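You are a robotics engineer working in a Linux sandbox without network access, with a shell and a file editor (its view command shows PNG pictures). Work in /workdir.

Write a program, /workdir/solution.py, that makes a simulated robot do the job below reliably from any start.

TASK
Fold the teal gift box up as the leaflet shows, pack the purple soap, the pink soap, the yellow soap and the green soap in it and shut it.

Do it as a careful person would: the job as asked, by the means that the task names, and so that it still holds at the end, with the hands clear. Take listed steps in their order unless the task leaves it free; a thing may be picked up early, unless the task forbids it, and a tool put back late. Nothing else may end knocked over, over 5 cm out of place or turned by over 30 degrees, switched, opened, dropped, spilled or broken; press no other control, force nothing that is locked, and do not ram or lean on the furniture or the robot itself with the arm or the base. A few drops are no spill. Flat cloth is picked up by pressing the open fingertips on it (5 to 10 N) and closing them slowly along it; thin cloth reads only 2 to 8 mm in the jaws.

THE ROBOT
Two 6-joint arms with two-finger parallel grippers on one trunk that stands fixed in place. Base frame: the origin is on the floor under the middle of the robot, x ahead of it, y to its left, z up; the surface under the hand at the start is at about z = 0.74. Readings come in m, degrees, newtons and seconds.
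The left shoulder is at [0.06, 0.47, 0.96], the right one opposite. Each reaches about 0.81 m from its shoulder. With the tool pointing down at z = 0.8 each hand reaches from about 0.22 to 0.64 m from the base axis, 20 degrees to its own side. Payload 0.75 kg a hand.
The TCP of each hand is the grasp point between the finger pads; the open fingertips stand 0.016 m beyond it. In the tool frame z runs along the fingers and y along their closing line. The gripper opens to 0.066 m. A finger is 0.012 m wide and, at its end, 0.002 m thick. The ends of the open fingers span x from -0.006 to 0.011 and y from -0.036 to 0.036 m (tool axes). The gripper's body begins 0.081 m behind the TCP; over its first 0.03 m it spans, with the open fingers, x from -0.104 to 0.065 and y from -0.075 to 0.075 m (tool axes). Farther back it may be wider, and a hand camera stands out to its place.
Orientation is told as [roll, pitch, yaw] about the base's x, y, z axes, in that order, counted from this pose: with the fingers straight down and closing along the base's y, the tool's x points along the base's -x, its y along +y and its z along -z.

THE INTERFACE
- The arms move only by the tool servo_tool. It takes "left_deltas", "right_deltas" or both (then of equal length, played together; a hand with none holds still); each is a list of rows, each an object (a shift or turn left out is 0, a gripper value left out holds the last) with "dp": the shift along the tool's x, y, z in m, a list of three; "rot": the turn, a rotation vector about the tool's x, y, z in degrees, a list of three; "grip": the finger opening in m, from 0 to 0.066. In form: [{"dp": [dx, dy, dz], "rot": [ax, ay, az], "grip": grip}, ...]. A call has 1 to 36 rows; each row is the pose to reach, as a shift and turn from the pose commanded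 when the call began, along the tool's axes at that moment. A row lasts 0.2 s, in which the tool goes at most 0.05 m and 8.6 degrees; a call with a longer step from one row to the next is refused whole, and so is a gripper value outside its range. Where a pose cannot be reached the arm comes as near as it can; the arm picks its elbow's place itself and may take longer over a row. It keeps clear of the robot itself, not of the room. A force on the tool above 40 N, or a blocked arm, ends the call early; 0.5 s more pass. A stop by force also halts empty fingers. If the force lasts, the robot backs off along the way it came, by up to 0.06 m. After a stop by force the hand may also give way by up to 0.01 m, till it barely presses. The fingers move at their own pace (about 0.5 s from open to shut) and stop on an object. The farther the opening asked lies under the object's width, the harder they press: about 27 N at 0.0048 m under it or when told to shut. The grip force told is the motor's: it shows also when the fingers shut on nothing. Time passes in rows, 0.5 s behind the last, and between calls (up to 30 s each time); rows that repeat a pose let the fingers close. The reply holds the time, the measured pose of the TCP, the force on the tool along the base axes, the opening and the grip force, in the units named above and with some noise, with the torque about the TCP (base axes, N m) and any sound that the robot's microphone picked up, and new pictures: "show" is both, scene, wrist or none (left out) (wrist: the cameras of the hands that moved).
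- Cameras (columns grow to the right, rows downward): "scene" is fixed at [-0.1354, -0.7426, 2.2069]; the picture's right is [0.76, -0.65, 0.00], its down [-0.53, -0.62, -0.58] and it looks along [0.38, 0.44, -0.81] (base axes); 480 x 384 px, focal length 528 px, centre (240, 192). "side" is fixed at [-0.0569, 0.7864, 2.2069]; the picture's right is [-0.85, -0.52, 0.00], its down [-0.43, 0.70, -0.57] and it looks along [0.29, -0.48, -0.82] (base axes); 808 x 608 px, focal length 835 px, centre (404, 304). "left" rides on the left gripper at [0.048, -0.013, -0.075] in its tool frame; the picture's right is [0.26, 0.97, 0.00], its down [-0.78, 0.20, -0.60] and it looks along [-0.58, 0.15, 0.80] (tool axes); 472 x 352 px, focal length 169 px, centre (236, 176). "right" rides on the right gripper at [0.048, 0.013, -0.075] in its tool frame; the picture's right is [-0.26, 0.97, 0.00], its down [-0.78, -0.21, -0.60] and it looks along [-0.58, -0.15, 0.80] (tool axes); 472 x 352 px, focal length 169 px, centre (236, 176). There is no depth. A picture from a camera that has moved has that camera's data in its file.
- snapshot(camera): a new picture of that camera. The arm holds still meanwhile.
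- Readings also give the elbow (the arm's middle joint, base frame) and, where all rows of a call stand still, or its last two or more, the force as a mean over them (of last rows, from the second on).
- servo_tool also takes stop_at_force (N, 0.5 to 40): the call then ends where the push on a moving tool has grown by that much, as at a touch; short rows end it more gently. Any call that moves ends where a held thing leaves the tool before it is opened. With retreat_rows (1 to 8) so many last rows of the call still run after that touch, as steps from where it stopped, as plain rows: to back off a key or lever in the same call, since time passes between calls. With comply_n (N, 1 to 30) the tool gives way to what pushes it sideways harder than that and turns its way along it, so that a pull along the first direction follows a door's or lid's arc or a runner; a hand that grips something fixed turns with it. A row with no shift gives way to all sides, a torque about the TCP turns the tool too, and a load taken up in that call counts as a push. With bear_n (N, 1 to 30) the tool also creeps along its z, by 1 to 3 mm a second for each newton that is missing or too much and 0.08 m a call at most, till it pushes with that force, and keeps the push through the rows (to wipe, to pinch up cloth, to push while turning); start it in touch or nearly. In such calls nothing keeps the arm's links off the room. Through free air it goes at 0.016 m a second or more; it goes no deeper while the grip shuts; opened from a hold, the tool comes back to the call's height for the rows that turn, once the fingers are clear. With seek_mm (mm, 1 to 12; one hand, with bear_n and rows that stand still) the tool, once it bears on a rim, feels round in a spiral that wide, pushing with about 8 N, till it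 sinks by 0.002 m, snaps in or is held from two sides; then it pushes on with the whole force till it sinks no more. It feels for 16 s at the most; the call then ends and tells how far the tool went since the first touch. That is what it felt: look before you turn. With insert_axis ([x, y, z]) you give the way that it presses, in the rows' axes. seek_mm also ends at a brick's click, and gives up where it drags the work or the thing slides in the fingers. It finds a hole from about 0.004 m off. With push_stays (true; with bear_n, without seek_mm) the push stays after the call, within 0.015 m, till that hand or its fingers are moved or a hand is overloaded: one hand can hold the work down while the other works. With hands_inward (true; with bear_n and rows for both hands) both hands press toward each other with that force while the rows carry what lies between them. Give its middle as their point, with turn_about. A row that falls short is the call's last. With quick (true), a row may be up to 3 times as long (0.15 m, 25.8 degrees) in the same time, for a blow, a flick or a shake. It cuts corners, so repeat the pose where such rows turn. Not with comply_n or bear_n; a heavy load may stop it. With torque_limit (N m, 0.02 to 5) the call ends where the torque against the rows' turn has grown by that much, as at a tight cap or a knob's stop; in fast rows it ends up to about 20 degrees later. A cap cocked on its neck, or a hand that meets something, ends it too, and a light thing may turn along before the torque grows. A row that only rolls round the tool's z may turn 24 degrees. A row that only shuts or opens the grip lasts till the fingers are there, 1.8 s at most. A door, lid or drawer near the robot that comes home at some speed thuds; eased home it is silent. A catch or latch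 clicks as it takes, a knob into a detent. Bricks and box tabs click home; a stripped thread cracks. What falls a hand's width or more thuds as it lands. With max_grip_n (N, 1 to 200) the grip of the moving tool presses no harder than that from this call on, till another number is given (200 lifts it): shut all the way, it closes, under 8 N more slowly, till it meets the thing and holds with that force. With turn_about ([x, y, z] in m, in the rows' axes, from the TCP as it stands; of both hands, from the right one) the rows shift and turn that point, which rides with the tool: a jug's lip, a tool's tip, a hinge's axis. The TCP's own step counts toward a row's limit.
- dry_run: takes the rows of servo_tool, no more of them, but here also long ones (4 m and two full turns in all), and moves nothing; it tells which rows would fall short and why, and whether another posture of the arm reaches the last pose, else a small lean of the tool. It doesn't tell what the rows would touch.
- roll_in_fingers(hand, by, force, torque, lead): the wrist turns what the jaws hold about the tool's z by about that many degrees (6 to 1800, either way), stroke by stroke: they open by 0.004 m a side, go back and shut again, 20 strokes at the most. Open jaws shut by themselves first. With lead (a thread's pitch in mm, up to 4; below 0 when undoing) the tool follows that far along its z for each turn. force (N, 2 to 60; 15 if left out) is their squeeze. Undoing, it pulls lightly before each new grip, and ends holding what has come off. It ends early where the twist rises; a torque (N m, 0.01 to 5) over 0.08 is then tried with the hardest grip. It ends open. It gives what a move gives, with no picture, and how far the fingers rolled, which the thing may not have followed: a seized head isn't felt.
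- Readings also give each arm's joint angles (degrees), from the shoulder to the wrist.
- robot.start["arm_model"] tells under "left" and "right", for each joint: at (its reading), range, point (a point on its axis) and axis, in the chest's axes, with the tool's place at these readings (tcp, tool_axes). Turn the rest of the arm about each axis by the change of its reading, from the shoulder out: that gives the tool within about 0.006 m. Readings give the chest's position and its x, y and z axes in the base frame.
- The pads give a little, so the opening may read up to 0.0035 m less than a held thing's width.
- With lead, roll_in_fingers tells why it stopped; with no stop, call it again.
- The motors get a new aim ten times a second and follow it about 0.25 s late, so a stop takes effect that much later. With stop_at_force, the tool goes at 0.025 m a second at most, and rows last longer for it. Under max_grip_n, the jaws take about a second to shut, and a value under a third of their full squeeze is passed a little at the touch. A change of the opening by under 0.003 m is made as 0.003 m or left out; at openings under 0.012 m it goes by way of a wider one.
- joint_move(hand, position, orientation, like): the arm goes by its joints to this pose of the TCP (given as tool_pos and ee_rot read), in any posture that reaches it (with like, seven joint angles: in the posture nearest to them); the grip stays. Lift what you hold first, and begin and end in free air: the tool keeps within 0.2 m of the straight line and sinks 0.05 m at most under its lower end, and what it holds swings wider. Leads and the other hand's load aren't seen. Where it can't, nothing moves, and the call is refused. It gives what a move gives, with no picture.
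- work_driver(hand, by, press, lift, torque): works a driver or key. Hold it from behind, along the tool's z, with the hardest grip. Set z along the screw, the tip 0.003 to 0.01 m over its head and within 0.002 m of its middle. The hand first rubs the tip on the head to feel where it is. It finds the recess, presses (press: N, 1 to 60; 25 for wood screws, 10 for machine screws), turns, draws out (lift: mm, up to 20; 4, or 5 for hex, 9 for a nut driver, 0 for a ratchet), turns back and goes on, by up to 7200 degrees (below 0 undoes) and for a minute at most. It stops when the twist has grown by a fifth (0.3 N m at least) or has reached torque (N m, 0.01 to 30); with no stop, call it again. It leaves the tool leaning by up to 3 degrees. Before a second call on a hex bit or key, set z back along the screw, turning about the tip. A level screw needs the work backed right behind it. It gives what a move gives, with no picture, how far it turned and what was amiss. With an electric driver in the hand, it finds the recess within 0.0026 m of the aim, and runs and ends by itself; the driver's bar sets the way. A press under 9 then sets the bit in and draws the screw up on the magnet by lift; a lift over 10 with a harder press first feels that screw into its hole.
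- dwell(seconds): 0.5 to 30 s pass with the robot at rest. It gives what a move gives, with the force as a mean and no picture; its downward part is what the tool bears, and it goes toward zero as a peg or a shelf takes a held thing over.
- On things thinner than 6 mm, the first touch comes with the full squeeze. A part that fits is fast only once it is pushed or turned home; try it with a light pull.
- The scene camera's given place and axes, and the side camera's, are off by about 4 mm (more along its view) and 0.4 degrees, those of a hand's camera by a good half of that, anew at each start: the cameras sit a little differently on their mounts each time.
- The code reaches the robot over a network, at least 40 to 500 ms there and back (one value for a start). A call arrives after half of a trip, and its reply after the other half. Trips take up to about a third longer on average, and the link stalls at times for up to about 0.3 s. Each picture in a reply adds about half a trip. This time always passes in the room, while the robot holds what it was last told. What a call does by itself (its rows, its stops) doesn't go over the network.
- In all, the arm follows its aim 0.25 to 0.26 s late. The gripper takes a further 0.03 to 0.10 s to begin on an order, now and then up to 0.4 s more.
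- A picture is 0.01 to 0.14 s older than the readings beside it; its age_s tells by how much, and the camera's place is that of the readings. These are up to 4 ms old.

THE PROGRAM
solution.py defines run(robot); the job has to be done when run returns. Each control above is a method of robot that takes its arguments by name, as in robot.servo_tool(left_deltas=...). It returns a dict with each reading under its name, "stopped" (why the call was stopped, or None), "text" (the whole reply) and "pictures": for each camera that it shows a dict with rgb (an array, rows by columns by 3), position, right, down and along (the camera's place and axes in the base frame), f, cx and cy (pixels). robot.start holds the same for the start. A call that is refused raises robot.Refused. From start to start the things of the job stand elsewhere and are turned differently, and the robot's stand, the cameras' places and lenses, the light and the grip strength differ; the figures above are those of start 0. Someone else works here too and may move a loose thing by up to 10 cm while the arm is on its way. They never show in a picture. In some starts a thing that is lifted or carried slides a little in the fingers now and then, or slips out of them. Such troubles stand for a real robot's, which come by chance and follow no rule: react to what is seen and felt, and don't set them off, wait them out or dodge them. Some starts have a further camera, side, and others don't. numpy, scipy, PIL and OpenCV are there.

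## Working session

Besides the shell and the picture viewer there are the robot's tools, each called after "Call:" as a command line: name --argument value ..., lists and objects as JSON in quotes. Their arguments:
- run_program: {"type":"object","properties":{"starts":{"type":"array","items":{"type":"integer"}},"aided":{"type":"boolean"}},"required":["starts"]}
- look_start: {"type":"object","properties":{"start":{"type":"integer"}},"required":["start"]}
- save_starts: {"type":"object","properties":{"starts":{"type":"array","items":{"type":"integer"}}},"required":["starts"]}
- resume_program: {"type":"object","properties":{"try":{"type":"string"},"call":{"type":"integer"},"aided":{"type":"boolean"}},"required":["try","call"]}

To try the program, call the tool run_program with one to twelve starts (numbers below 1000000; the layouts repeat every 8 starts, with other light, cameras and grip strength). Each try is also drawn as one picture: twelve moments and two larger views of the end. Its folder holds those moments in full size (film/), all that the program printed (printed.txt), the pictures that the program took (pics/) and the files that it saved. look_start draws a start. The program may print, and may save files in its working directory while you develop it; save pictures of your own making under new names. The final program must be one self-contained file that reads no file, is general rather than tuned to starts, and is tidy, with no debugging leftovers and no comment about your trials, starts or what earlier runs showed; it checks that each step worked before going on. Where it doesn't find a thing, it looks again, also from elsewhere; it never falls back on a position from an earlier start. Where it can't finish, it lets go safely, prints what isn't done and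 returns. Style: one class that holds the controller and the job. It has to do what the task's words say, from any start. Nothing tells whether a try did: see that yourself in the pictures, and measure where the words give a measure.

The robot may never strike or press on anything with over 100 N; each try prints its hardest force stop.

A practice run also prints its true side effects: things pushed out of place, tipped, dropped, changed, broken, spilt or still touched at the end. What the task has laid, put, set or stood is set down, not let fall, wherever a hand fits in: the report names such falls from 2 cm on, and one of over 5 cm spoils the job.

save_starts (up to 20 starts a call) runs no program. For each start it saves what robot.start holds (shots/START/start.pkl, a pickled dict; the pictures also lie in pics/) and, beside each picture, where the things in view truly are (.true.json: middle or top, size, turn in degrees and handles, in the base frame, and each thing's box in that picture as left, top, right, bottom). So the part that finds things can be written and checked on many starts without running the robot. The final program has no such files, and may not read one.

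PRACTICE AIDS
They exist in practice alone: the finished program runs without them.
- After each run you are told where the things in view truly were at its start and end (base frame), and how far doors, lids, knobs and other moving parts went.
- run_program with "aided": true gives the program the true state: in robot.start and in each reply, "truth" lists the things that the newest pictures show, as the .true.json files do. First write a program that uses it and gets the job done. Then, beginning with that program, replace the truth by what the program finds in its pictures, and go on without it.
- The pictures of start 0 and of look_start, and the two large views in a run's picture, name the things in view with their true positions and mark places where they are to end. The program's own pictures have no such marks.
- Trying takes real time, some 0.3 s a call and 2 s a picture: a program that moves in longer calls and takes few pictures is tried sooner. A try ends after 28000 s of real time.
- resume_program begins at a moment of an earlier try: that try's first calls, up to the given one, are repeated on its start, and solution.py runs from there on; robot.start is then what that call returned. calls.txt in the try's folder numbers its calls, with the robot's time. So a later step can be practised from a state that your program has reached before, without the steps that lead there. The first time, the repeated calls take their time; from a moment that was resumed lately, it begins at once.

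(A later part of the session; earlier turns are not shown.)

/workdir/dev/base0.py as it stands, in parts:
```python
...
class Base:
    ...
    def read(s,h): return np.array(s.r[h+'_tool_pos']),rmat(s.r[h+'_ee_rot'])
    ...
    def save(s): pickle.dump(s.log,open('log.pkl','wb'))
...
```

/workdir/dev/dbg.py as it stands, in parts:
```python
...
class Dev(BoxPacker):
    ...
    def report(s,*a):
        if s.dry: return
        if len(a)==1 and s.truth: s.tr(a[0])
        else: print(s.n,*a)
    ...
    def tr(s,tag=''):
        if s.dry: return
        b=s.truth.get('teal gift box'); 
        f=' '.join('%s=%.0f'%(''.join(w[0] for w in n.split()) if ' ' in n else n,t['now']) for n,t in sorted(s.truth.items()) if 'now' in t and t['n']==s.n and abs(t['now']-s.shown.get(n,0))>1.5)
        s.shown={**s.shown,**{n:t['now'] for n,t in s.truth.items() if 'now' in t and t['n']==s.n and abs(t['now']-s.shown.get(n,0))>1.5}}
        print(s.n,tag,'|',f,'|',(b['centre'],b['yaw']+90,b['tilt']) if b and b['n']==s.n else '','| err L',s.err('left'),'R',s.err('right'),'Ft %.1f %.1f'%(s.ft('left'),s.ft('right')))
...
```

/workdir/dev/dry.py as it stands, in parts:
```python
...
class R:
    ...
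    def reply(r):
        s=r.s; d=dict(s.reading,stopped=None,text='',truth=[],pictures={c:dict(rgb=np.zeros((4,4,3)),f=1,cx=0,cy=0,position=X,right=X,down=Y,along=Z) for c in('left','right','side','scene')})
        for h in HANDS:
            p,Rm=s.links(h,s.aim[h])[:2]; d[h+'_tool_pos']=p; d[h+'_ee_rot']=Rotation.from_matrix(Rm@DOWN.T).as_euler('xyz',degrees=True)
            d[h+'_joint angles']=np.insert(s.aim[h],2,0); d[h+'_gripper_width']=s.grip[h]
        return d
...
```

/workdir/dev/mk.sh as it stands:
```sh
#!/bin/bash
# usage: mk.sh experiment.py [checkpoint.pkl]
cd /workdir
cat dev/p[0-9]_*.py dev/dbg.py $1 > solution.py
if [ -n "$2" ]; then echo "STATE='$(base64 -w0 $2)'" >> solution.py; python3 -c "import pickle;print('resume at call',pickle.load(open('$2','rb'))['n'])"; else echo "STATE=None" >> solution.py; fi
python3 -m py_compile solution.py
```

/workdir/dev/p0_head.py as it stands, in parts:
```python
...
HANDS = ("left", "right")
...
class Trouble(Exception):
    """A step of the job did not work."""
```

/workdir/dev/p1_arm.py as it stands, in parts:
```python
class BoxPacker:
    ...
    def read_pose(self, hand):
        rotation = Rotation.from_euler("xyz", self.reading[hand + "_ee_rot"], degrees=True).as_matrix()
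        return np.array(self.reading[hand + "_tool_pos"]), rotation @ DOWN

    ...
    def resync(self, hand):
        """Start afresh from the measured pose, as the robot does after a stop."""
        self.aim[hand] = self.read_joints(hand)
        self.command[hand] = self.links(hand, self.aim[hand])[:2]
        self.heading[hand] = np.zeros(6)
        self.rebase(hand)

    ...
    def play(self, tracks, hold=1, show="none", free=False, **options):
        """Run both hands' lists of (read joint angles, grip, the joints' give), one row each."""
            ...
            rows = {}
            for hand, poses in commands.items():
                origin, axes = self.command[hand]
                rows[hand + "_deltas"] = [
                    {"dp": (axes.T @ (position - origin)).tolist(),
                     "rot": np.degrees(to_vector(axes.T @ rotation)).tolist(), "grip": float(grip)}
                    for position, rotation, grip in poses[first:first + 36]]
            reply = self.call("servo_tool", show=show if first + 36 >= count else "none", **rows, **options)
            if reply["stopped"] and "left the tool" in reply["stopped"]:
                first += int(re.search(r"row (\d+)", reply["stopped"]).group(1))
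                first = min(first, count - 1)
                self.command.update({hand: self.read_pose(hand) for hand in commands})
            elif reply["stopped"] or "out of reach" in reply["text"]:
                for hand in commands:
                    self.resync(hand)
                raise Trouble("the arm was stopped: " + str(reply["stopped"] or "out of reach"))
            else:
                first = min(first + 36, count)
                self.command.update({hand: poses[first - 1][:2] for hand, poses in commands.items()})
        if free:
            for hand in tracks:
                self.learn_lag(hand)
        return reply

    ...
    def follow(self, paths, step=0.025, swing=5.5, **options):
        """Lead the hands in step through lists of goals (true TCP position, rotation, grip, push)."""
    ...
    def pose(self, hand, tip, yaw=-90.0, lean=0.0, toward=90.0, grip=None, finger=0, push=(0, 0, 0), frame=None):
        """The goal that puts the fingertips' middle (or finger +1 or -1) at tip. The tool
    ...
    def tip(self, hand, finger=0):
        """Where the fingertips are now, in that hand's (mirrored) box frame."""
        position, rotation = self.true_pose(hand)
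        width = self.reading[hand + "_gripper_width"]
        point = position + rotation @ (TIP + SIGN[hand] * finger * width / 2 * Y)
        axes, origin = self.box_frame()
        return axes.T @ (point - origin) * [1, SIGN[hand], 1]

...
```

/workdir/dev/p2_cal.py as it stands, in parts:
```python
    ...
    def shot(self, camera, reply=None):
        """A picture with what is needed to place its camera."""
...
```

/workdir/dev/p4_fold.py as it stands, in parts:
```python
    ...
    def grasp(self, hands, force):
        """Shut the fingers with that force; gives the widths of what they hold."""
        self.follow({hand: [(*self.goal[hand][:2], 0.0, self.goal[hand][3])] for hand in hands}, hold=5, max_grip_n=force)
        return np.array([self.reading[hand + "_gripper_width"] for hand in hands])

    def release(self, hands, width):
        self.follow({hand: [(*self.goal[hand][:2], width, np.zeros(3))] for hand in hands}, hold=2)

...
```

View /workdir/runs/036_start5/film.png

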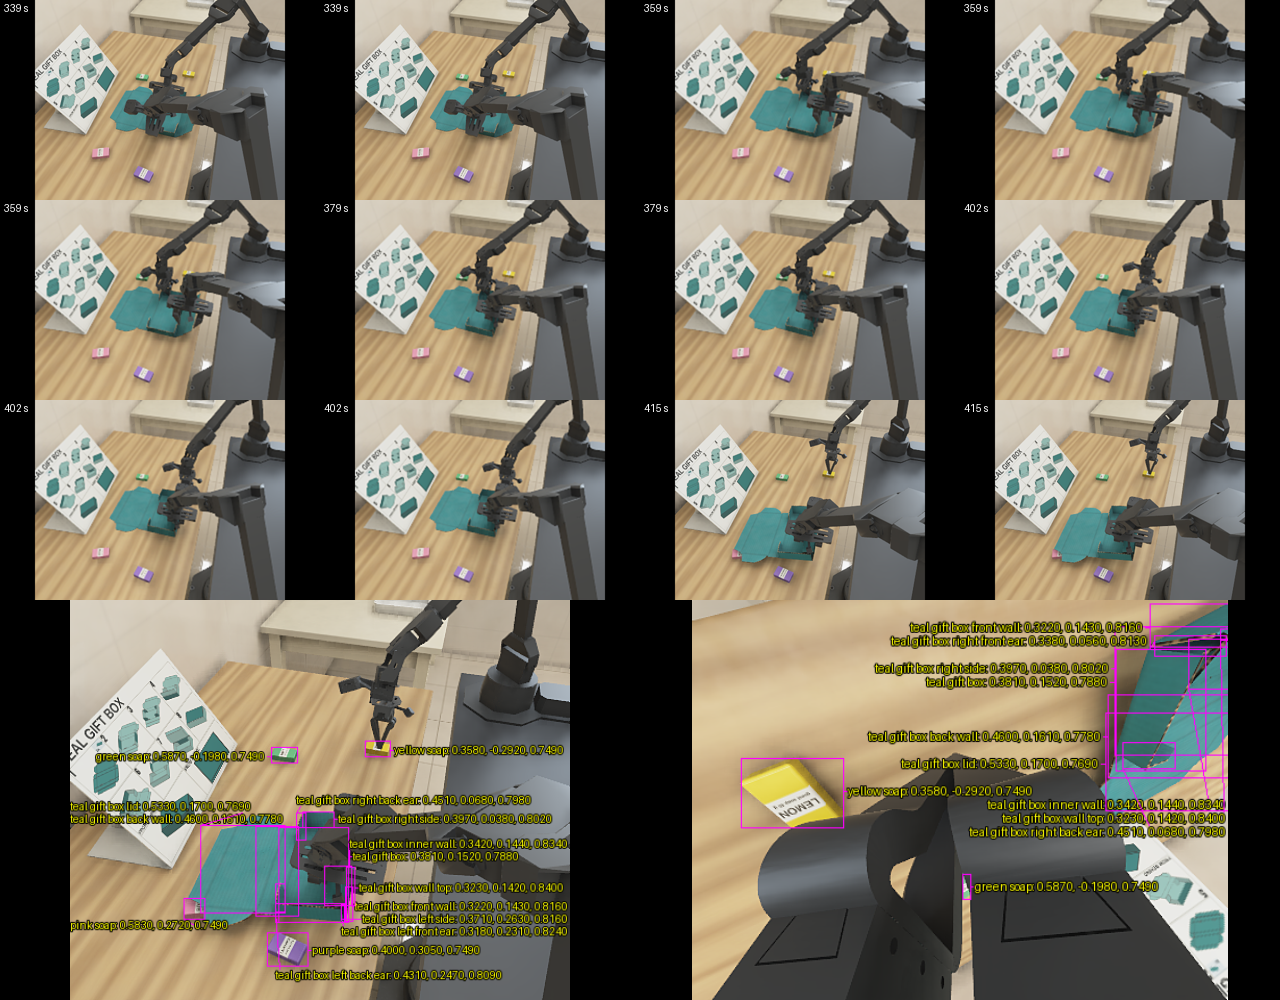

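```bash
cd /workdir && python3 -c "
import json
d=json.load(open('shots/5/'+[f for f in __import__('os').listdir('shots/5/') if 'side.true' in f][0])) if any('side.true' in f for f in __import__('os').listdir('shots/5/')) else None
print(d)
"; ls shots/5 shots/5/* shots/0/*; cat dev/geo.py
```

```text
None
shots/0/start.pkl
shots/5/start.pkl

shots/0/pics:
000_left.json
000_left.png
000_left.true.json
000_right.json
000_right.png
000_right.true.json
000_scene.json
000_scene.png
000_scene.true.json
000_side.json
000_side.png
000_side.true.json

shots/5:
pics
start.pkl

shots/5/pics:
000_left.json
000_left.png
000_left.true.json
000_right.json
000_right.png
000_right.true.json
000_scene.json
000_scene.png
000_scene.true.json
000_side.json
000_side.png
000_side.true.json
# dev only: collision model of the hands
from scipy.spatial import cKDTree
def _box(x,y,z,d=.008):
    g=[np.linspace(a,b,max(2,int(abs(b-a)/d)+1)) for a,b in (x,y,z)]
    P=np.stack(np.meshgrid(*g,indexing='ij'),-1); m=np.ones(P.shape[:3],bool); m[1:-1,1:-1,1:-1]=False
    return P[m]
def finger_pts(w):
    out=[]
    for z in np.r_[np.arange(.016,-.054,-.003),-.06,-.07,-.08]:
        t=min(.016-z,.07); x0,x1=-.004-t*.29,.007+t*.2; y0,y1=t*.11,.002+t*.36
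        for sg in(1,-1): out.append(_box((x0,x1),(sg*(w/2+y0),sg*(w/2+y1)),(z,z),.005))
    return np.vstack(out)
BODY=np.vstack([_box((-.025,.025),(-.075,.075),(-.111,-.081)),_box((-.104,-.06),(-.025,.025),(-.135,-.081)),_box((-.07,0),(-.02,.02),(-.16,-.115)),
   _box((.035,.065),(-.03,.03),(-.10,-.072)),_box((0,.05),(-.02,.02),(-.11,-.085)),_box((-.03,.03),(-.035,.035),(-.22,-.111))])
_FC={}
def hand_pts(s,h,joints,w):
    at,tool,pts,_=s.links(h,joints); k=round(w,3)
    if k not in _FC: _FC[k]=finger_pts(k)
    return at+_FC[k]@tool.T, at+BODY@tool.T, pts
def clearances(s,state):
    H={h:hand_pts(s,h,*state[h]) for h in HANDS}; out={}
    out['hands']=cKDTree(np.vstack(H['left'][:2])).query(np.vstack(H['right'][:2]))[0].min()
    for h in HANDS:
        A=np.vstack(hand_pts(s,h,state[h][0],.066)[:2]); out[h+' stand']=np.hypot(np.maximum(A[:,0]-.16,0),np.maximum(A[:,2]-.83,0)).min()-.019
        out[h+' table']=H[h][1][:,2].min()-s.box[2]
        out[h+' j6']=abs(state[h][0][4])/1000
    return out
def _panel_pts():
    out={}
    for n,(_,_,_,o) in PANELS.items():
        o=np.array(o); g=np.stack(np.meshgrid(np.arange(o[:,0].min(),o[:,0].max()+.001,.0055),np.arange(o[:,1].min(),o[:,1].max()+.001,.0055)),-1).reshape(-1,2)
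        g=np.array([p for p in g if cv2.pointPolygonTest((o*1000).astype(np.float32),tuple(p*1000),True)>-1]+list(o)); out[n]=np.c_[g,np.full(len(g),CARD/2)]
    return out
PP=_panel_pts()
_cl=clearances
def clearances(s,state):
    out=_cl(s,state); T=panel_poses(s.folds); A,o=s.box_frame()
    names=np.concatenate([[n]*len(p) for n,p in PP.items()]); P=np.vstack([p@T[n][0].T+T[n][1] for n,p in PP.items()])@A.T+o
    tree=cKDTree(P)
    for h in HANDS:
        d,i=tree.query(hand_pts(s,h,*state[h])[1]); out[h+' body/'+names[i[d.argmin()]]]=d.min()
    return out
```

```bash
cd /workdir && python3 -c "
import json
d=json.load(open('shots/5/pics/000_side.true.json'))
for t in (d if isinstance(d,list) else d.get('things',d)): print({k:v for k,v in t.items() if k!='box'})
" | cut -c1-330
python3 - <<'E'
import pickle,numpy as np
d=pickle.load(open('/workdir/runs/036_start5/log.pkl','rb'))
for l in d['log']:
    if l['n'] in (109,115,116):
        print(l['n'],l['r']['text'][:1200])
        for t in l['r'].get('truth',[]):
            if 'wall' in t['name'] or 'ear' in t['name']: print('  ',{k:v for k,v in t.items() if k not in('box',)})
        break
E
```

```text
{'name': 'teal gift box', 'centre': [0.403, 0.03, 0.741], 'size': [0.223, 0.118, 0.003], 'yaw': -87.0, 'tilt': 0, 'foot_top_z': [0.74, 0.743]}
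{'name': 'purple soap', 'centre': [0.4, 0.305, 0.749], 'size': [0.036, 0.062, 0.018], 'yaw': -98.0, 'tilt': 0, 'foot_top_z': [0.74, 0.758]}
{'name': 'teal gift box inside', 'top': [0.404, 0.03, 0.743], 'size': [0.196, 0.081], 'yaw': -87.0}
{'name': 'pink soap', 'centre': [0.583, 0.272, 0.749], 'size': [0.036, 0.062, 0.018], 'yaw': -66.0, 'tilt': 0, 'foot_top_z': [0.74, 0.758]}
{'name': 'yellow soap', 'centre': [0.308, -0.215, 0.749], 'size': [0.036, 0.062, 0.018], 'yaw': -73.0, 'tilt': 0, 'foot_top_z': [0.74, 0.758]}
{'name': 'green soap', 'centre': [0.587, -0.198, 0.749], 'size': [0.036, 0.062, 0.018], 'yaw': -85.0, 'tilt': 0, 'foot_top_z': [0.74, 0.758]}
{'name': 'teal gift box right front ear', 'centre': [0.329, -0.106, 0.741], 'handles': [[0.309, -0.103, 0.741]], 'moves': 'turns', 'axis': [-0.06, 1.0, 0.0], 'pivot': [0.355, -0.106, 0.741], 'now': 0.0, 'shut_open': [90.0, 0.0]}
{'name': 'teal gift box right side', 'centre': [0.41, -0.102, 0.741], 'moves': 'turns', 'axis': [-1.0, -0.06, 0.0], 'pivot': [0.409, -0.081, 0.741], 'now': 0.0, 'shut_open': [90.0, 0.0]}
{'name': 'teal gift box left side', 'centre': [0.395, 0.162, 0.741], 'moves': 'turns', 'axis': [1.0, 0.06, 0.0], 'pivot': [0.396, 0.141, 0.741], 'now': 0.0, 'shut_open': [90.0, 0.0]}
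{'name': 'teal gift box left front ear', 'centre': [0.314, 0.157, 0.741], 'handles': [[0.295, 0.147, 0.741]], 'moves': 'turns', 'axis': [-0.06, 1.0, 0.0], 'pivot': [0.339, 0.159, 0.741], 'now': 0.0, 'shut_open': [90.0, 0.0]}
{'name': 'teal gift box front wall', 'centre': [0.323, 0.025, 0.741], 'moves': 'turns', 'axis': [-0.06, 1.0, 0.0], 'pivot': [0.344, 0.027, 0.741], 'now': -0.0, 'shut_open': [90.0, 0.0]}
{'name': 'teal gift box wall top', 'centre': [0.299, 0.024, 0.741], 'moves': 'turns', 'axis': [-0.06, 1.0, 0.0], 'pivot': [0.303, 0.024, 0.741], 'now': -0.0, 'shut_open': [90.0, 0.0]}
{'name': 'teal gift box left back ear', 'centre': [0.474, 0.166, 0.741], 'handles': [[0.492, 0.159, 0.741]], 'moves': 'turns', 'axis': [0.06, -1.0, 0.0], 'pivot': [0.451, 0.166, 0.741], 'now': 0.0, 'shut_open': [90.0, 0.0]}
{'name': 'teal gift box right back ear', 'centre': [0.489, -0.097, 0.741], 'handles': [[0.506, -0.092, 0.741]], 'moves': 'turns', 'axis': [0.06, -1.0, 0.0], 'pivot': [0.466, -0.099, 0.741], 'now': 0.0, 'shut_open': [90.0, 0.0]}
{'name': 'teal gift box inner wall', 'centre': [0.276, 0.023, 0.741], 'handles': [[0.264, 0.022, 0.741]], 'moves': 'turns', 'axis': [-0.06, 1.0, 0.0], 'pivot': [0.296, 0.024, 0.741], 'now': -0.0, 'shut_open': [90.0, 0.0]}
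{'name': 'teal gift box back wall', 'centre': [0.482, 0.034, 0.741], 'moves': 'turns', 'axis': [0.06, -1.0, 0.0], 'pivot': [0.462, 0.033, 0.741], 'now': -0.0, 'shut_open': [90.0, 0.0]}
109 t: 387.3
left_tool_pos: [0.3439, 0.058, 0.7689]
left_ee_rot: [0.2, -18.0, -90.7]
left_contact_force: [2.0, -3.1, 6.3]
left_mean force: [1.7, -2.62, 5.87]
left_moment: [-0.07, 0.33, -0.11]
left_gripper_width: 0.0081
left_grip_force: 30.0
left_joint angles: [51.0, 37.5, 0.0, 95.1, 19.8, 34.9, -54.8]
left_elbow: [0.205, 0.291, 1.1619]
right_tool_pos: [0.4223, -0.1036, 0.7667]
right_ee_rot: [4.2, 10.7, -6.4]
right_contact_force: [0.0, -0.2, -0.1]
right_mean force: [-4.18, -3.57, 0.38]
right_moment: [-0.06, -0.12, -0.01]
right_gripper_width: 0.0019
right_grip_force: 33.3
right_joint angles: [41.2, 49.4, 0.0, 70.0, 11.9, 65.2, 42.5]
right_elbow: [0.261, -0.294, 1.1099]
left joints allow a turn about the tool's z of: [120.0, -230.0]
chest position: [0.0, -0.0001, 0.96]
chest axes: [[1.0, 0.0, 0.0], [0.0, 1.0, 0.0], [0.0, 0.0, 1.0]]
   {'name': 'teal gift box right back ear', 'centre': [0.453, -0.083, 0.763], 'handles': [[0.455, -0.066, 0.759]], 'moves': 'turns', 'axis': [0.0, -0.02, 1.0], 'pivot': [0.452, -0.106, 0.763], 'now': 85.8, 'shut_open': [90.0, 0.0]}
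   {'name': 'teal gift box left front ear', 'centre': [0.342, 0.094, 0.763], 'handles': [[0.342, 0.074, 0.756]], 'moves': 'turns', 'axis': [0.0, 0.05, 1.0], 'pivot': [0.342, 0.119, 0.763], 'now': 89.9, 'shut_open': [90.0, 0.0]}
   {'name': 'teal gift box inner wall', 'centre': [0.344, 0.007, 0.766], 'handles': [[0.344, 0.007, 0.754]], 'moves': 'turns', 'axis': [0.01, 1.0, 0.0], 'pivot': [0.344, 0.007, 0.786], 'now': 121.5, 'shut_open': [90.0, 0.0]}
   {'name': 'teal gift box front wall', 'centre': [0.338, 0.007, 0.762], 'moves': 'turns', 'axis': [0.01, 1.0, 0.0], 'pivot': [0.338, 0.007, 0.741], 'now': 90.7, 'shut_open': [90.0, 0.0]}
   {'name': 'teal gift box wall top', 'centre': [0.341, 0.007, 0.784], 'moves': 'turns', 'axis': [0.01, 1.0, 0.0], 'pivot': [0.338, 0.007, 0.782], 'now': 57.7, 'shut_open': [90.0, 0.0]}
   {'name': 'teal gift box right front ear', 'centre': [0.34, -0.08, 0.763], 'handles': [[0.341, -0.06, 0.759]], 'moves': 'turns', 'axis': [0.0, 0.02, -1.0], 'pivot': [0.34, -0.105, 0.763], 'now': 89.9, 'shut_open': [90.0, 0.0]}
   {'name': 'teal gift box left back ear', 'centre': [0.455, 0.095, 0.763], 'handles': [[0.456, 0.077, 0.756]], 'moves': 'turns', 'axis': [0.0, -0.05, -1.0], 'pivot': [0.454, 0.118, 0.763], 'now': 85.6, 'shut_open': [90.0, 0.0]}
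   {'name': 'teal gift box back wall', 'centre': [0.477, 0.005, 0.742], 'moves': 'turns', 'axis': [-0.01, -1.0, 0.0], 'pivot': [0.456, 0.006, 0.742], 'now': -0.0, 'shut_open': [90.0, 0.0]}
```

```bash
cd /workdir && cat > dev/e15.py <<'E'
def main(s):
    s.folds.update(top=60,inner=120,front=90)
    s.shot('right')
    s.report('width', s.grasp(['left'],5)); s.tr('soft')
    s.shot('right'); s.shot('left')
    def at(z, down=0): return s.pose('right', (-0.0545, 0.07, z), 0, 20, grip=0, push=(0, 0, -down))
    for d in (8,16,22):
        s.follow({'right':[at(.044,d)]},step=.003,hold=3); s.tr('down %d'%d); print(s.reading['left_gripper_width'],s.reading['right_contact_force'],s.tip('right'))
    s.shot('right'); s.shot('left')
    s.follow({'right':[at(.044,0),at(.06)]},step=.003); s.tr('up')
    s.release(['left'],.03); s.tr('rel')
E
dev/mk.sh dev/e15.py runs/036_start5/ck_squeezed.pkl
```

```text
resume at call 113
```

Call:
resume_program --try "036_start5" --call 113 --aided true

```text
start 5: the program ran to its end; ended at 415 s after 11 calls; force stops 0; side effects: gift front is still touched; gift inner is still touched; picture: runs/037_start5/film.png
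truly, at the start (base frame, m): teal gift box middle [0.403, 0.03, 0.741], turned -87.0 degrees; purple soap middle [0.4, 0.305, 0.749], turned -98.0 degrees; teal gift box inside top [0.404, 0.03, 0.743], turned -87.0 degrees; pink soap middle [0.583, 0.272, 0.749], turned -66.0 degrees; yellow soap middle [0.308, -0.215, 0.749], turned -73.0 degrees; green soap middle [0.587, -0.198, 0.749], turned -85.0 degrees; teal gift box right front ear middle [0.329, -0.106, 0.741], turned to 0.0 degrees (shut 90.0, open 0.0); teal gift box right side middle [0.41, -0.102, 0.741], turned to 0.0 degrees (shut 90.0, open 0.0); teal gift box left side middle [0.395, 0.162, 0.741], turned to 0.0 degrees (shut 90.0, open 0.0); teal gift box left front ear middle [0.314, 0.157, 0.741], turned to 0.0 degrees (shut 90.0, open 0.0); teal gift box front wall middle [0.323, 0.025, 0.741], turned to -0.0 degrees (shut 90.0, open 0.0); teal gift box wall top middle [0.299, 0.024, 0.741], turned to -0.0 degrees (shut 90.0, open 0.0); teal gift box left back ear middle [0.474, 0.166, 0.741], turned to 0.0 degrees (shut 90.0, open 0.0); teal gift box right back ear middle [0.489, -0.097, 0.741], turned to 0.0 degrees (shut 90.0, open 0.0); teal gift box inner wall middle [0.276, 0.023, 0.741], turned to -0.0 degrees (shut 90.0, open 0.0); teal gift box back wall middle [0.482, 0.034, 0.741], turned to -0.0 degrees (shut 90.0, open 0.0)
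truly, at the end (base frame, m): teal gift box middle [0.388, 0.006, 0.742], turned -88.0 degrees; purple soap middle [0.4, 0.305, 0.749], turned -98.0 degrees; teal gift box inside top [0.39, 0.006, 0.743], turned -88.0 degrees; pink soap middle [0.583, 0.272, 0.749], turned -66.0 degrees; yellow soap middle [0.358, -0.292, 0.749], turned -89.0 degrees; green soap middle [0.587, -0.198, 0.749], turned -85.0 degrees; teal gift box left front ear middle [0.329, 0.091, 0.764], turned to 89.3 degrees (shut 90.0, open 0.0); teal gift box inner wall middle [0.343, 0.004, 0.771], turned to 106.5 degrees (shut 90.0, open 0.0); teal gift box front wall middle [0.328, 0.004, 0.762], turned to 87.6 degrees (shut 90.0, open 0.0); teal gift box wall top middle [0.33, 0.004, 0.785], turned to 42.8 degrees (shut 90.0, open 0.0); teal gift box right front ear middle [0.335, -0.083, 0.763], turned to 89.3 degrees (shut 90.0, open 0.0); teal gift box left side middle [0.385, 0.118, 0.762], turned to 86.9 degrees (shut 90.0, open 0.0); teal gift box right side middle [0.391, -0.107, 0.762], turned to 86.9 degrees (shut 90.0, open 0.0); teal gift box left back ear middle [0.443, 0.097, 0.763], turned to 85.5 degrees (shut 90.0, open 0.0); teal gift box right back ear middle [0.448, -0.082, 0.763], turned to 85.7 degrees (shut 90.0, open 0.0); teal gift box back wall middle [0.468, 0.008, 0.742], turned to -0.1 degrees (shut 90.0, open 0.0)
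truly, parts that move: teal gift box right front ear turns from 90 (shut) to 0 (open) degrees: 0 at the start, 0 to 117 on the way, 89.3 at the end; teal gift box right side turns from 90 (shut) to 0 (open) degrees: 0 at the start, 0 to 88.7 on the way, 86.9 at the end; teal gift box left side turns from 90 (shut) to 0 (open) degrees: 0 at the start, 0 to 87.4 on the way, 86.9 at the end; teal gift box left front ear turns from 90 (shut) to 0 (open) degrees: 0 at the start, 0 to 98.8 on the way, 89.3 at the end; teal gift box front wall turns from 90 (shut) to 0 (open) degrees: -0 at the start, -0 to 91.9 on the way, 87.6 at the end; teal gift box wall top turns from 90 (shut) to 0 (open) degrees: -0 at the start, -0 to 59.1 on the way, 42.8 at the end; teal gift box left back ear turns from 90 (shut) to 0 (open) degrees: 0 at the start, 0 to 85.7 on the way, 85.5 at the end; teal gift box right back ear turns from 90 (shut) to 0 (open) degrees: 0 at the start, 0 to 85.8 on the way, 85.7 at the end
115 width [0.0137]
115 soft | inner=120 top=51 | ([0.394, 0.006, 0.742], 1.0, 0) | err L [ 3  1 -1] R [ 5  5 22] Ft -0.4 0.1
118 down 8 |  | ([0.394, 0.006, 0.742], 1.0, 0) | err L [ 3  1 -1] R [ 2  1 12] Ft -0.4 0.1
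0.0137 [0.5, 0.6, 3.9] [-0.0521  0.0688  0.0562]
119 down 16 |  | ([0.393, 0.006, 0.742], 1.0, 0) | err L [ 3  1 -1] R [-1 -4  3] Ft -0.3 0.0
0.0137 [-0.3, 0.6, 3.8] [-0.0553  0.0742  0.047 ]
120 down 22 |  | ([0.394, 0.006, 0.742], 1.0, 0) | err L [ 3  1 -1] R [-5 -6 -2] Ft -0.3 0.2
0.0137 [0.7, 1.4, 7.6] [-0.0592  0.0766  0.0422]
123 up |  | ([0.394, 0.007, 0.742], 1.0, 0) | err L [ 3  1 -1] R [ 5  4 20] Ft -0.3 0.0
124 rel | front=88 inner=106 rs=87 top=43 | ([0.388, 0.005, 0.742], 2.0, 0) | err L [ 3  0 -1] R [ 5  4 20] Ft -0.2 0.0
```

```bash
cd /workdir && python3 - <<'E'
import re
p='dev/p1_arm.py'; t=open(p).read()
old=t[t.index("            if reply[\"stopped\"] and \"left the tool\""):t.index("                raise Trouble(\"the arm was stopped")]
new='''            if reply["stopped"] and "left the tool" in reply["stopped"]:
                first += int(re.search(r"row (\\d+)", reply["stopped"]).group(1))
                first = min(first, count - 1)
                for hand in HANDS:
                    commands.setdefault(hand, [(*self.command[hand], self.grip[hand])] * count)
                    self.command[hand] = self.read_pose(hand)
            elif reply["stopped"] or "out of reach" in reply["text"]:
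                for hand in HANDS if reply["stopped"] else commands:
                    self.resync(hand)
'''
t=t.replace(old,new); open(p,'w').write(t)
E
cat > dev/e15.py <<'E'
def main(s):
    s.folds.update(top=60,inner=120,front=90)
    s.resync('right')
    def at(z, down=0): return s.pose('right', (-0.0545, 0.07, z), 0, 20, grip=0, push=(0, 0, -down))
    s.follow({'right':[at(.055)]})
    s.report('width', s.grasp(['left'],10)); s.tr('soft')
    s.shot('right')
    for d in (0,5,10,16,22):
        s.follow({'right':[at(.044,d)]},step=.003,hold=3); s.tr('down %d'%d); print(s.reading['left_gripper_width'],s.reading['right_contact_force'],s.tip('right'))
    s.shot('right'); s.shot('left')
    s.follow({'right':[at(.044,0),at(.06)]},step=.003); s.tr('up')
    s.release(['left'],.03); s.tr('rel')
E
dev/mk.sh dev/e15.py runs/036_start5/ck_squeezed.pkl
```

```text
resume at call 113
```

Call:
resume_program --try "036_start5" --call 113 --aided true

```text
start 5: the program ran to its end; ended at 419 s after 12 calls; force stops 0; side effects: gift front is still touched; gift inner is still touched; picture: runs/038_start5/film.png
truly, at the start (base frame, m): teal gift box middle [0.403, 0.03, 0.741], turned -87.0 degrees; purple soap middle [0.4, 0.305, 0.749], turned -98.0 degrees; teal gift box inside top [0.404, 0.03, 0.743], turned -87.0 degrees; pink soap middle [0.583, 0.272, 0.749], turned -66.0 degrees; yellow soap middle [0.308, -0.215, 0.749], turned -73.0 degrees; green soap middle [0.587, -0.198, 0.749], turned -85.0 degrees; teal gift box right front ear middle [0.329, -0.106, 0.741], turned to 0.0 degrees (shut 90.0, open 0.0); teal gift box right side middle [0.41, -0.102, 0.741], turned to 0.0 degrees (shut 90.0, open 0.0); teal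 gift box left side middle [0.395, 0.162, 0.741], turned to 0.0 degrees (shut 90.0, open 0.0); teal gift box left front ear middle [0.314, 0.157, 0.741], turned to 0.0 degrees (shut 90.0, open 0.0); teal gift box front wall middle [0.323, 0.025, 0.741], turned to -0.0 degrees (shut 90.0, open 0.0); teal gift box wall top middle [0.299, 0.024, 0.741], turned to -0.0 degrees (shut 90.0, open 0.0); teal gift box left back ear middle [0.474, 0.166, 0.741], turned to 0.0 degrees (shut 90.0, open 0.0); teal gift box right back ear middle [0.489, -0.097, 0.741], turned to 0.0 degrees (shut 90.0, open 0.0); teal gift box inner wall middle [0.276, 0.023, 0.741], turned to -0.0 degrees (shut 90.0, open 0.0); teal gift box back wall middle [0.482, 0.034, 0.741], turned to -0.0 degrees (shut 90.0, open 0.0)
truly, at the end (base frame, m): teal gift box middle [0.387, 0.007, 0.742], turned -88.0 degrees; purple soap middle [0.4, 0.305, 0.749], turned -98.0 degrees; teal gift box inside top [0.389, 0.007, 0.743], turned -88.0 degrees; pink soap middle [0.583, 0.272, 0.749], turned -66.0 degrees; yellow soap middle [0.358, -0.292, 0.749], turned -89.0 degrees; green soap middle [0.587, -0.198, 0.749], turned -85.0 degrees; teal gift box left front ear middle [0.328, 0.092, 0.763], turned to 89.3 degrees (shut 90.0, open 0.0); teal gift box right front ear middle [0.334, -0.082, 0.763], turned to 89.3 degrees (shut 90.0, open 0.0); teal gift box inner wall middle [0.342, 0.005, 0.771], turned to 105.1 degrees (shut 90.0, open 0.0); teal gift box front wall middle [0.327, 0.005, 0.762], turned to 87.7 degrees (shut 90.0, open 0.0); teal gift box wall top middle [0.329, 0.005, 0.785], turned to 44.4 degrees (shut 90.0, open 0.0); teal gift box left side middle [0.384, 0.119, 0.762], turned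 to 86.6 degrees (shut 90.0, open 0.0); teal gift box right side middle [0.391, -0.106, 0.762], turned to 86.6 degrees (shut 90.0, open 0.0); teal gift box left back ear middle [0.442, 0.098, 0.763], turned to 85.5 degrees (shut 90.0, open 0.0); teal gift box right back ear middle [0.447, -0.081, 0.763], turned to 85.7 degrees (shut 90.0, open 0.0); teal gift box back wall middle [0.467, 0.009, 0.742], turned to -0.0 degrees (shut 90.0, open 0.0)
truly, parts that move: teal gift box right front ear turns from 90 (shut) to 0 (open) degrees: 0 at the start, 0 to 89.3 on the way, 89.3 at the end; teal gift box right side turns from 90 (shut) to 0 (open) degrees: 0 at the start, 0 to 87.5 on the way, 86.6 at the end; teal gift box left side turns from 90 (shut) to 0 (open) degrees: 0 at the start, 0 to 87.5 on the way, 86.6 at the end; teal gift box left front ear turns from 90 (shut) to 0 (open) degrees: 0 at the start, 0 to 90 on the way, 89.3 at the end; teal gift box front wall turns from 90 (shut) to 0 (open) degrees: -0 at the start, -0 to 90.6 on the way, 87.7 at the end; teal gift box wall top turns from 90 (shut) to 0 (open) degrees: -0 at the start, -0 to 60 on the way, 44.4 at the end; teal gift box left back ear turns from 90 (shut) to 0 (open) degrees: 0 at the start, 0 to 85.5 on the way, 85.5 at the end; teal gift box right back ear turns from 90 (shut) to 0 (open) degrees: 0 at the start, 0 to 85.7 on the way, 85.7 at the end
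115 width [0.0096]
115 soft | top=56 | ([0.395, 0.006, 0.742], 1.0, 0) | err L [ 2  1 -1] R [-1 -2 -7] Ft -0.1 0.3
117 down 0 | top=59 | ([0.397, 0.007, 0.742], 1.0, 0) | err L [ 4  1 -1] R [ 0 -1  0] Ft -0.4 0.0
0.0085 [-2.0, -1.3, 14.8] [-0.0542  0.0707  0.0441]
118 down 5 |  | ([0.397, 0.007, 0.742], 1.0, 0) | err L [ 4  1 -1] R [ 0 -1  0] Ft -0.4 0.0
0.0085 [-6.2, -6.8, 17.1] [-0.0541  0.0707  0.0439]
119 down 10 |  | ([0.397, 0.007, 0.742], 1.0, 0) | err L [ 4  1 -1] R [-1 -1 -2] Ft -0.4 0.2
0.0085 [-0.8, -0.1, 19.0] [-0.0552  0.0709  0.0415]
120 down 16 |  | ([0.397, 0.007, 0.742], 1.0, 0) | err L [ 3  1 -1] R [-1 -1 -3] Ft -0.4 0.3
0.0085 [-4.3, -1.9, 21.4] [-0.0555  0.0709  0.0414]
121 down 22 | inner=120 | ([0.397, 0.007, 0.742], 1.0, 1) | err L [ 3  1 -1] R [-1 -1 -3] Ft -0.3 0.4
0.0085 [-4.7, -2.5, 26.9] [-0.0558  0.0713  0.0413]
124 up |  | ([0.397, 0.007, 0.742], 1.0, 0) | err L [ 3  1 -1] R [-2 -4 -8] Ft -0.3 0.3
125 rel | front=88 inner=105 rs=87 top=44 | ([0.387, 0.007, 0.742], 2.0, 0) | err L [ 2  1 -2] R [-2 -4 -7] Ft -0.3 0.2
```

```bash
cd /workdir && ls runs/038_start5/pics && python3 -c "
from PIL import Image
import glob
fs=sorted(glob.glob('runs/038_start5/pics/*.png'))
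ims=[Image.open(f).convert('RGB') for f in fs]
W=Image.new('RGB',(944*2,704*2))
for i,im in enumerate(ims[:4]): W.paste(im.resize((944,704),Image.LANCZOS),(944*(i%2),704*(i//2)))
W.save('/tmp/v.png')"
```

```text
162_right.json
162_right.png
168_right.json
168_right.png
169_left.json
169_left.png
```

View /tmp/v.png

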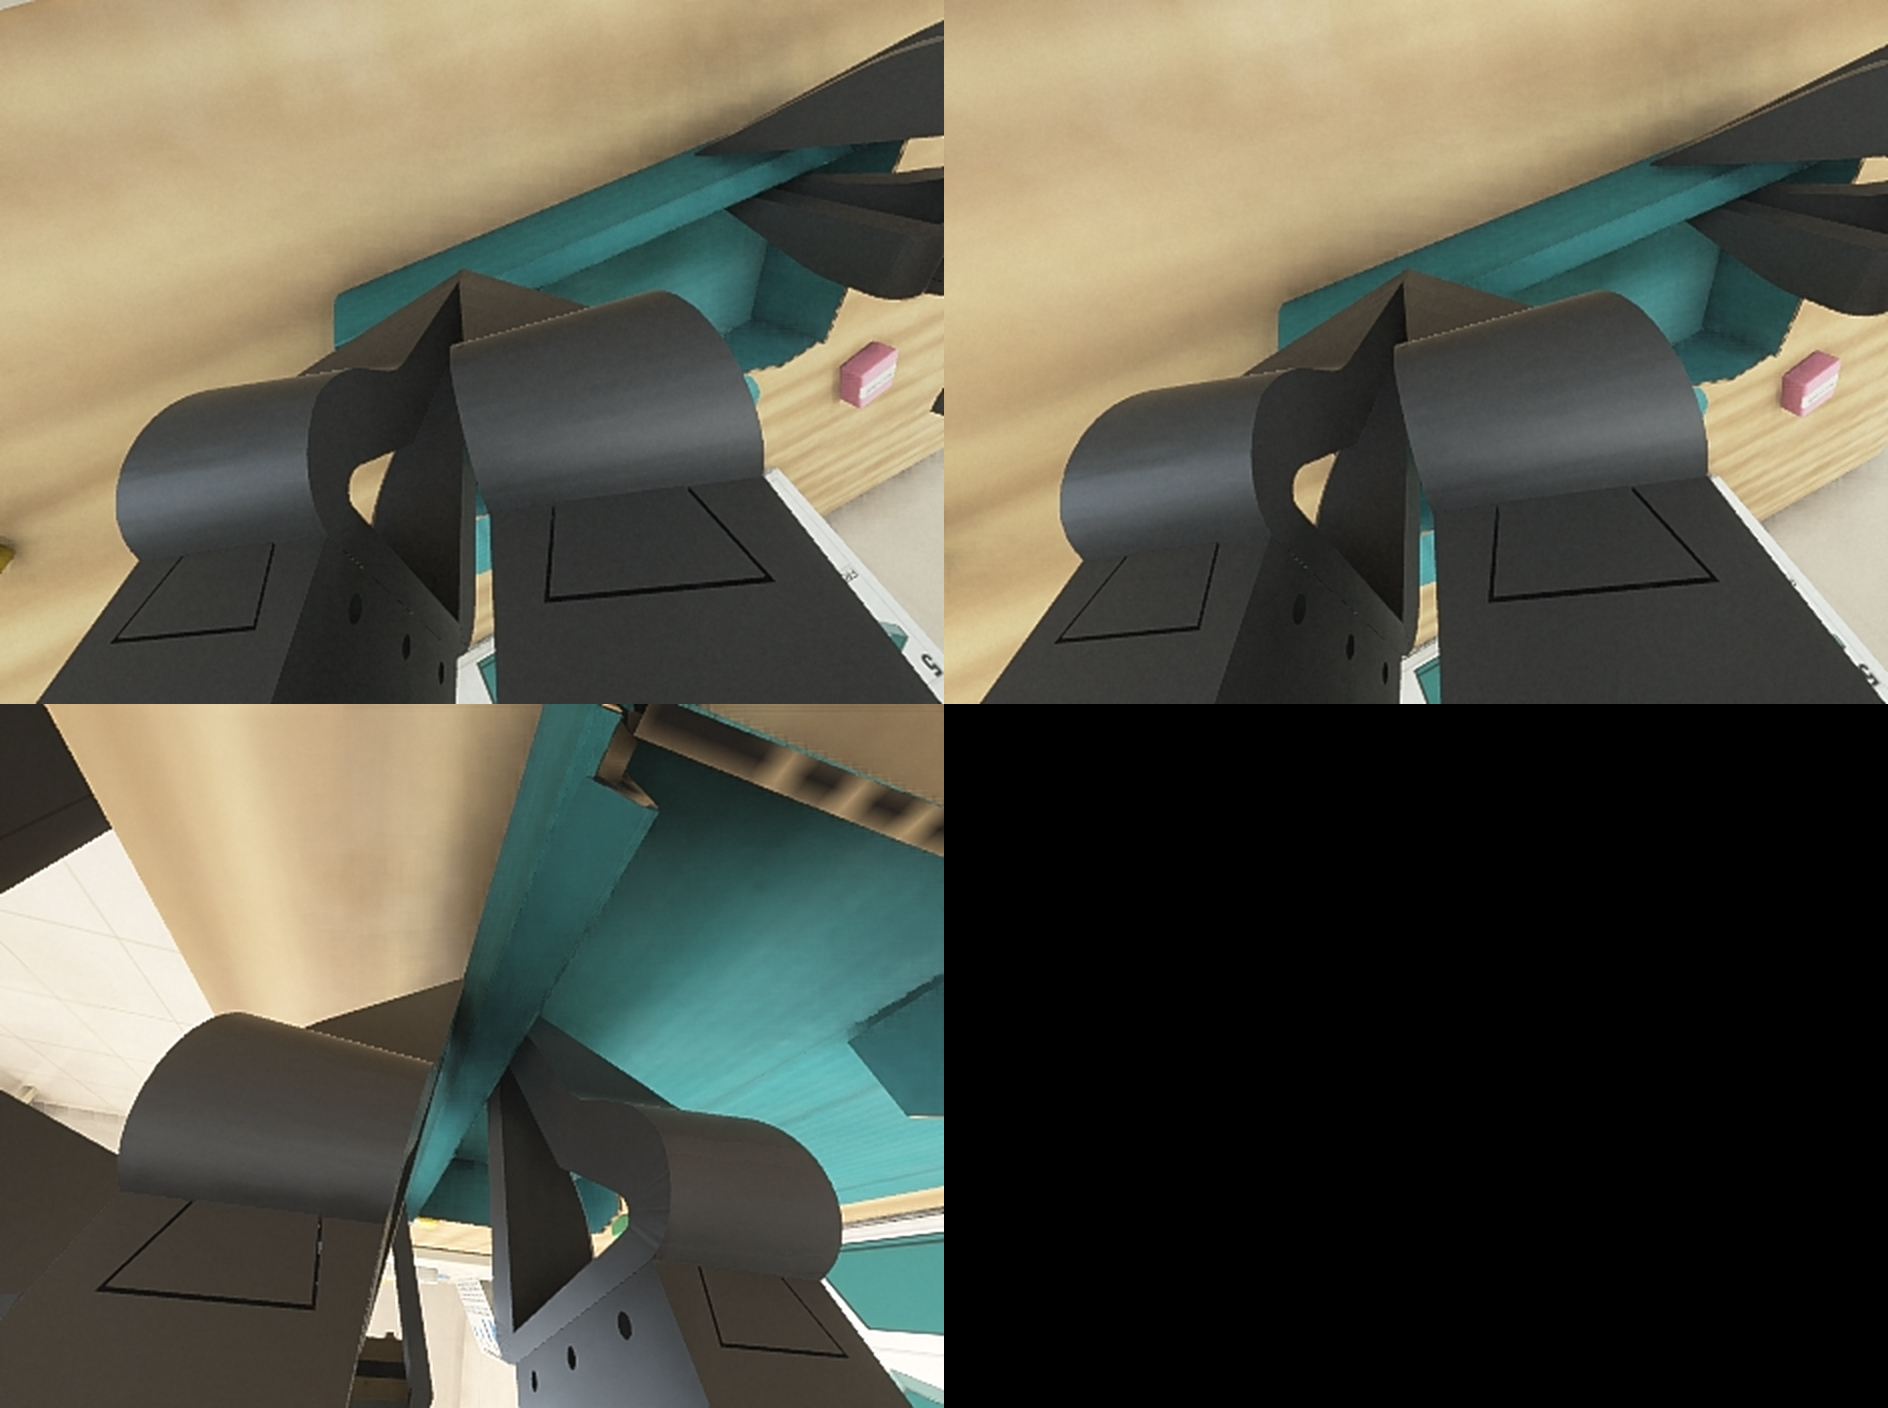

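```bash
cd /workdir && cat > dev/e15.py <<'E'
def main(s):
    s.folds.update(top=60,inner=120,front=90)
    s.resync('right')
    def at(z, down=0): return s.pose('right', (-0.051, 0.07, z), 0, 27, 48, grip=0, push=(0, 0, -down))
    def show(tag):
        s.tr(tag); print('    ',s.reading['left_gripper_width'],s.reading['right_contact_force'],s.tip('right'),[s.truth[n]['now'] for n in('front','top','inner','left side','right side')])
    s.follow({'right':[at(.06)]})
    s.report('width', s.grasp(['left'],10)); show('soft')
    for d in (0,8,16):
        s.follow({'right':[at(.042,d)]},step=.003,hold=3); show('down %d'%d)
    s.shot('right')
    for w in (.012,.015,.02):
        s.release(['left'],w); show('w %g'%w)
    s.shot('right'); s.shot('left')
    s.follow({'right':[at(.044,0),at(.06)]},step=.003); show('up')
    s.release(['left'],.03); s.tr('rel')
E
dev/mk.sh dev/e15.py runs/036_start5/ck_squeezed.pkl; python3 dev/dry.py
```

```text
resume at call 113
     0.0 [-0.5, -1.4, 4.1] [-0.051  0.07   0.06 ] [90.3, 51.2, 119.5, 87.1, 87.0]
     0.0 [-0.5, -1.4, 4.1] [-0.051  0.07   0.042] [90.3, 51.2, 119.5, 87.1, 87.0]
     0.0 [-0.5, -1.4, 4.1] [-0.051  0.07   0.042] [90.3, 51.2, 119.5, 87.1, 87.0]
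     0.0 [-0.5, -1.4, 4.1] [-0.051  0.07   0.042] [90.3, 51.2, 119.5, 87.1, 87.0]
     0.012 [-0.5, -1.4, 4.1] [-0.051  0.07   0.042] [90.3, 51.2, 119.5, 87.1, 87.0]
     0.015 [-0.5, -1.4, 4.1] [-0.051  0.07   0.042] [90.3, 51.2, 119.5, 87.1, 87.0]
     0.02 [-0.5, -1.4, 4.1] [-0.051  0.07   0.042] [90.3, 51.2, 119.5, 87.1, 87.0]
     0.02 [-0.5, -1.4, 4.1] [-0.051  0.07   0.06 ] [90.3, 51.2, 119.5, 87.1, 87.0]
dry: calls 126 time 22
```

Call:
resume_program --try "036_start5" --call 113 --aided true

```text
start 5: the program ran to its end; ended at 421 s after 13 calls; force stops 0; side effects: gift front is still touched; gift inner is still touched; picture: runs/039_start5/film.png
truly, at the start (base frame, m): teal gift box middle [0.403, 0.03, 0.741], turned -87.0 degrees; purple soap middle [0.4, 0.305, 0.749], turned -98.0 degrees; teal gift box inside top [0.404, 0.03, 0.743], turned -87.0 degrees; pink soap middle [0.583, 0.272, 0.749], turned -66.0 degrees; yellow soap middle [0.308, -0.215, 0.749], turned -73.0 degrees; green soap middle [0.587, -0.198, 0.749], turned -85.0 degrees; teal gift box right front ear middle [0.329, -0.106, 0.741], turned to 0.0 degrees (shut 90.0, open 0.0); teal gift box right side middle [0.41, -0.102, 0.741], turned to 0.0 degrees (shut 90.0, open 0.0); teal gift box left side middle [0.395, 0.162, 0.741], turned to 0.0 degrees (shut 90.0, open 0.0); teal gift box left front ear middle [0.314, 0.157, 0.741], turned to 0.0 degrees (shut 90.0, open 0.0); teal gift box front wall middle [0.323, 0.025, 0.741], turned to -0.0 degrees (shut 90.0, open 0.0); teal gift box wall top middle [0.299, 0.024, 0.741], turned to -0.0 degrees (shut 90.0, open 0.0); teal gift box left back ear middle [0.474, 0.166, 0.741], turned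 to 0.0 degrees (shut 90.0, open 0.0); teal gift box right back ear middle [0.489, -0.097, 0.741], turned to 0.0 degrees (shut 90.0, open 0.0); teal gift box inner wall middle [0.276, 0.023, 0.741], turned to -0.0 degrees (shut 90.0, open 0.0); teal gift box back wall middle [0.482, 0.034, 0.741], turned to -0.0 degrees (shut 90.0, open 0.0)
truly, at the end (base frame, m): teal gift box middle [0.387, 0.006, 0.742], turned -87.0 degrees; purple soap middle [0.4, 0.305, 0.749], turned -98.0 degrees; teal gift box inside top [0.389, 0.006, 0.743], turned -87.0 degrees; pink soap middle [0.583, 0.272, 0.749], turned -66.0 degrees; yellow soap middle [0.358, -0.292, 0.749], turned -89.0 degrees; green soap middle [0.587, -0.198, 0.749], turned -85.0 degrees; teal gift box left front ear middle [0.327, 0.09, 0.764], turned to 89.2 degrees (shut 90.0, open 0.0); teal gift box inner wall middle [0.343, 0.004, 0.77], turned to 95.8 degrees (shut 90.0, open 0.0); teal gift box front wall middle [0.328, 0.003, 0.762], turned to 87.4 degrees (shut 90.0, open 0.0); teal gift box wall top middle [0.329, 0.003, 0.785], turned to 52.9 degrees (shut 90.0, open 0.0); teal gift box right side middle [0.393, -0.107, 0.762], turned to 86.2 degrees (shut 90.0, open 0.0); teal gift box left side middle [0.382, 0.119, 0.762], turned to 86.3 degrees (shut 90.0, open 0.0); teal gift box left back ear middle [0.441, 0.098, 0.763], turned to 85.5 degrees (shut 90.0, open 0.0); teal gift box right back ear middle [0.449, -0.081, 0.763], turned to 85.7 degrees (shut 90.0, open 0.0); teal gift box back wall middle [0.467, 0.01, 0.742], turned to 0.0 degrees (shut 90.0, open 0.0); teal gift box lid middle [0.542, 0.013, 0.742], turned to 0.0 degrees (shut 90.0, open 0.0)
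truly, parts that move: teal gift box right front ear turns from 90 (shut) to 0 (open) degrees: 0 at the start, 0 to 0 on the way, 0 at the end; teal gift box right side turns from 90 (shut) to 0 (open) degrees: 0 at the start, 0 to 88 on the way, 86.2 at the end; teal gift box left side turns from 90 (shut) to 0 (open) degrees: 0 at the start, 0 to 88 on the way, 86.3 at the end; teal gift box left front ear turns from 90 (shut) to 0 (open) degrees: 0 at the start, 0 to 90.1 on the way, 89.2 at the end; teal gift box front wall turns from 90 (shut) to 0 (open) degrees: -0 at the start, -0 to 90.6 on the way, 87.4 at the end; teal gift box wall top turns from 90 (shut) to 0 (open) degrees: -0 at the start, -0 to 68.9 on the way, 52.9 at the end; teal gift box left back ear turns from 90 (shut) to 0 (open) degrees: 0 at the start, 0 to 85.5 on the way, 85.5 at the end; teal gift box right back ear turns from 90 (shut) to 0 (open) degrees: 0 at the start, 0 to 85.7 on the way, 85.7 at the end
115 width [0.0096]
115 soft | top=56 | ([0.395, 0.006, 0.742], 1.0, 0) | err L [ 2  1 -1] R [-2 -3 -7] Ft -0.1 0.1
     0.0096 [-8.3, -7.2, 2.5] [-0.0527  0.0731  0.0529] [90.6, 56.0, 121.0, 87.2, 87.2]
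116 down 0 | inner=120 top=60 | ([0.396, 0.006, 0.742], 1.0, 0) | err L [ 2  0 -1] R [ 1 -1  5] Ft -0.2 -0.4
     0.0085 [-3.9, -6.6, 19.0] [-0.0496  0.0707  0.0471] [90.6, 59.8, 119.6, 87.5, 87.5]
117 down 8 |  | ([0.396, 0.006, 0.741], 1.0, 0) | err L [ 3  0 -2] R [ 2 -1  5] Ft -0.2 -0.4
     0.0085 [-4.3, -6.7, 26.0] [-0.0495  0.0705  0.0469] [90.6, 60.8, 118.7, 87.6, 87.6]
118 down 16 | inner=113 top=67 | ([0.396, 0.006, 0.741], 1.0, 0) | err L [ 3  0 -2] R [ 2 -1  4] Ft -0.2 -0.1
     0.0085 [-4.3, -5.1, 34.0] [-0.0488  0.0705  0.0462] [90.5, 66.8, 113.1, 87.8, 87.8]
120 w 0.012 | inner=109 top=69 | ([0.396, 0.006, 0.741], 1.0, 0) | err L [ 2  1 -2] R [ 2 -1  4] Ft -0.2 -0.0
     0.0126 [-4.8, -4.9, 34.0] [-0.0486  0.0705  0.046 ] [90.6, 68.8, 109.2, 88.0, 88.0]
121 w 0.015 |  | ([0.396, 0.006, 0.741], 1.0, 0) | err L [ 2  1 -2] R [ 2 -1  4] Ft -0.2 -0.0
     0.0155 [-4.4, -5.1, 34.4] [-0.0485  0.0705  0.046 ] [90.6, 68.9, 109.0, 88.0, 88.0]
122 w 0.02 |  | ([0.396, 0.006, 0.741], 1.0, 0) | err L [ 2  1 -2] R [ 2 -1  4] Ft 0.1 -0.0
     0.0196 [-3.6, -4.1, 34.1] [-0.0485  0.0705  0.046 ] [90.6, 68.9, 108.9, 88.0, 88.0]
125 up | front=89 inner=101 rs=87 top=62 | ([0.392, 0.007, 0.742], 2.0, 0) | err L [ 3  1 -2] R [-1 -4 -8] Ft -0.1 0.0
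     0.02 [1.6, 2.1, -7.5] [-0.0521  0.0741  0.0516] [88.6, 62.3, 101.0, 87.1, 87.0]
126 rel | inner=96 top=53 | ([0.387, 0.006, 0.742], 3.0, 0) | err L [ 2  0 -1] R [-1 -4 -8] Ft -0.1 0.0
```

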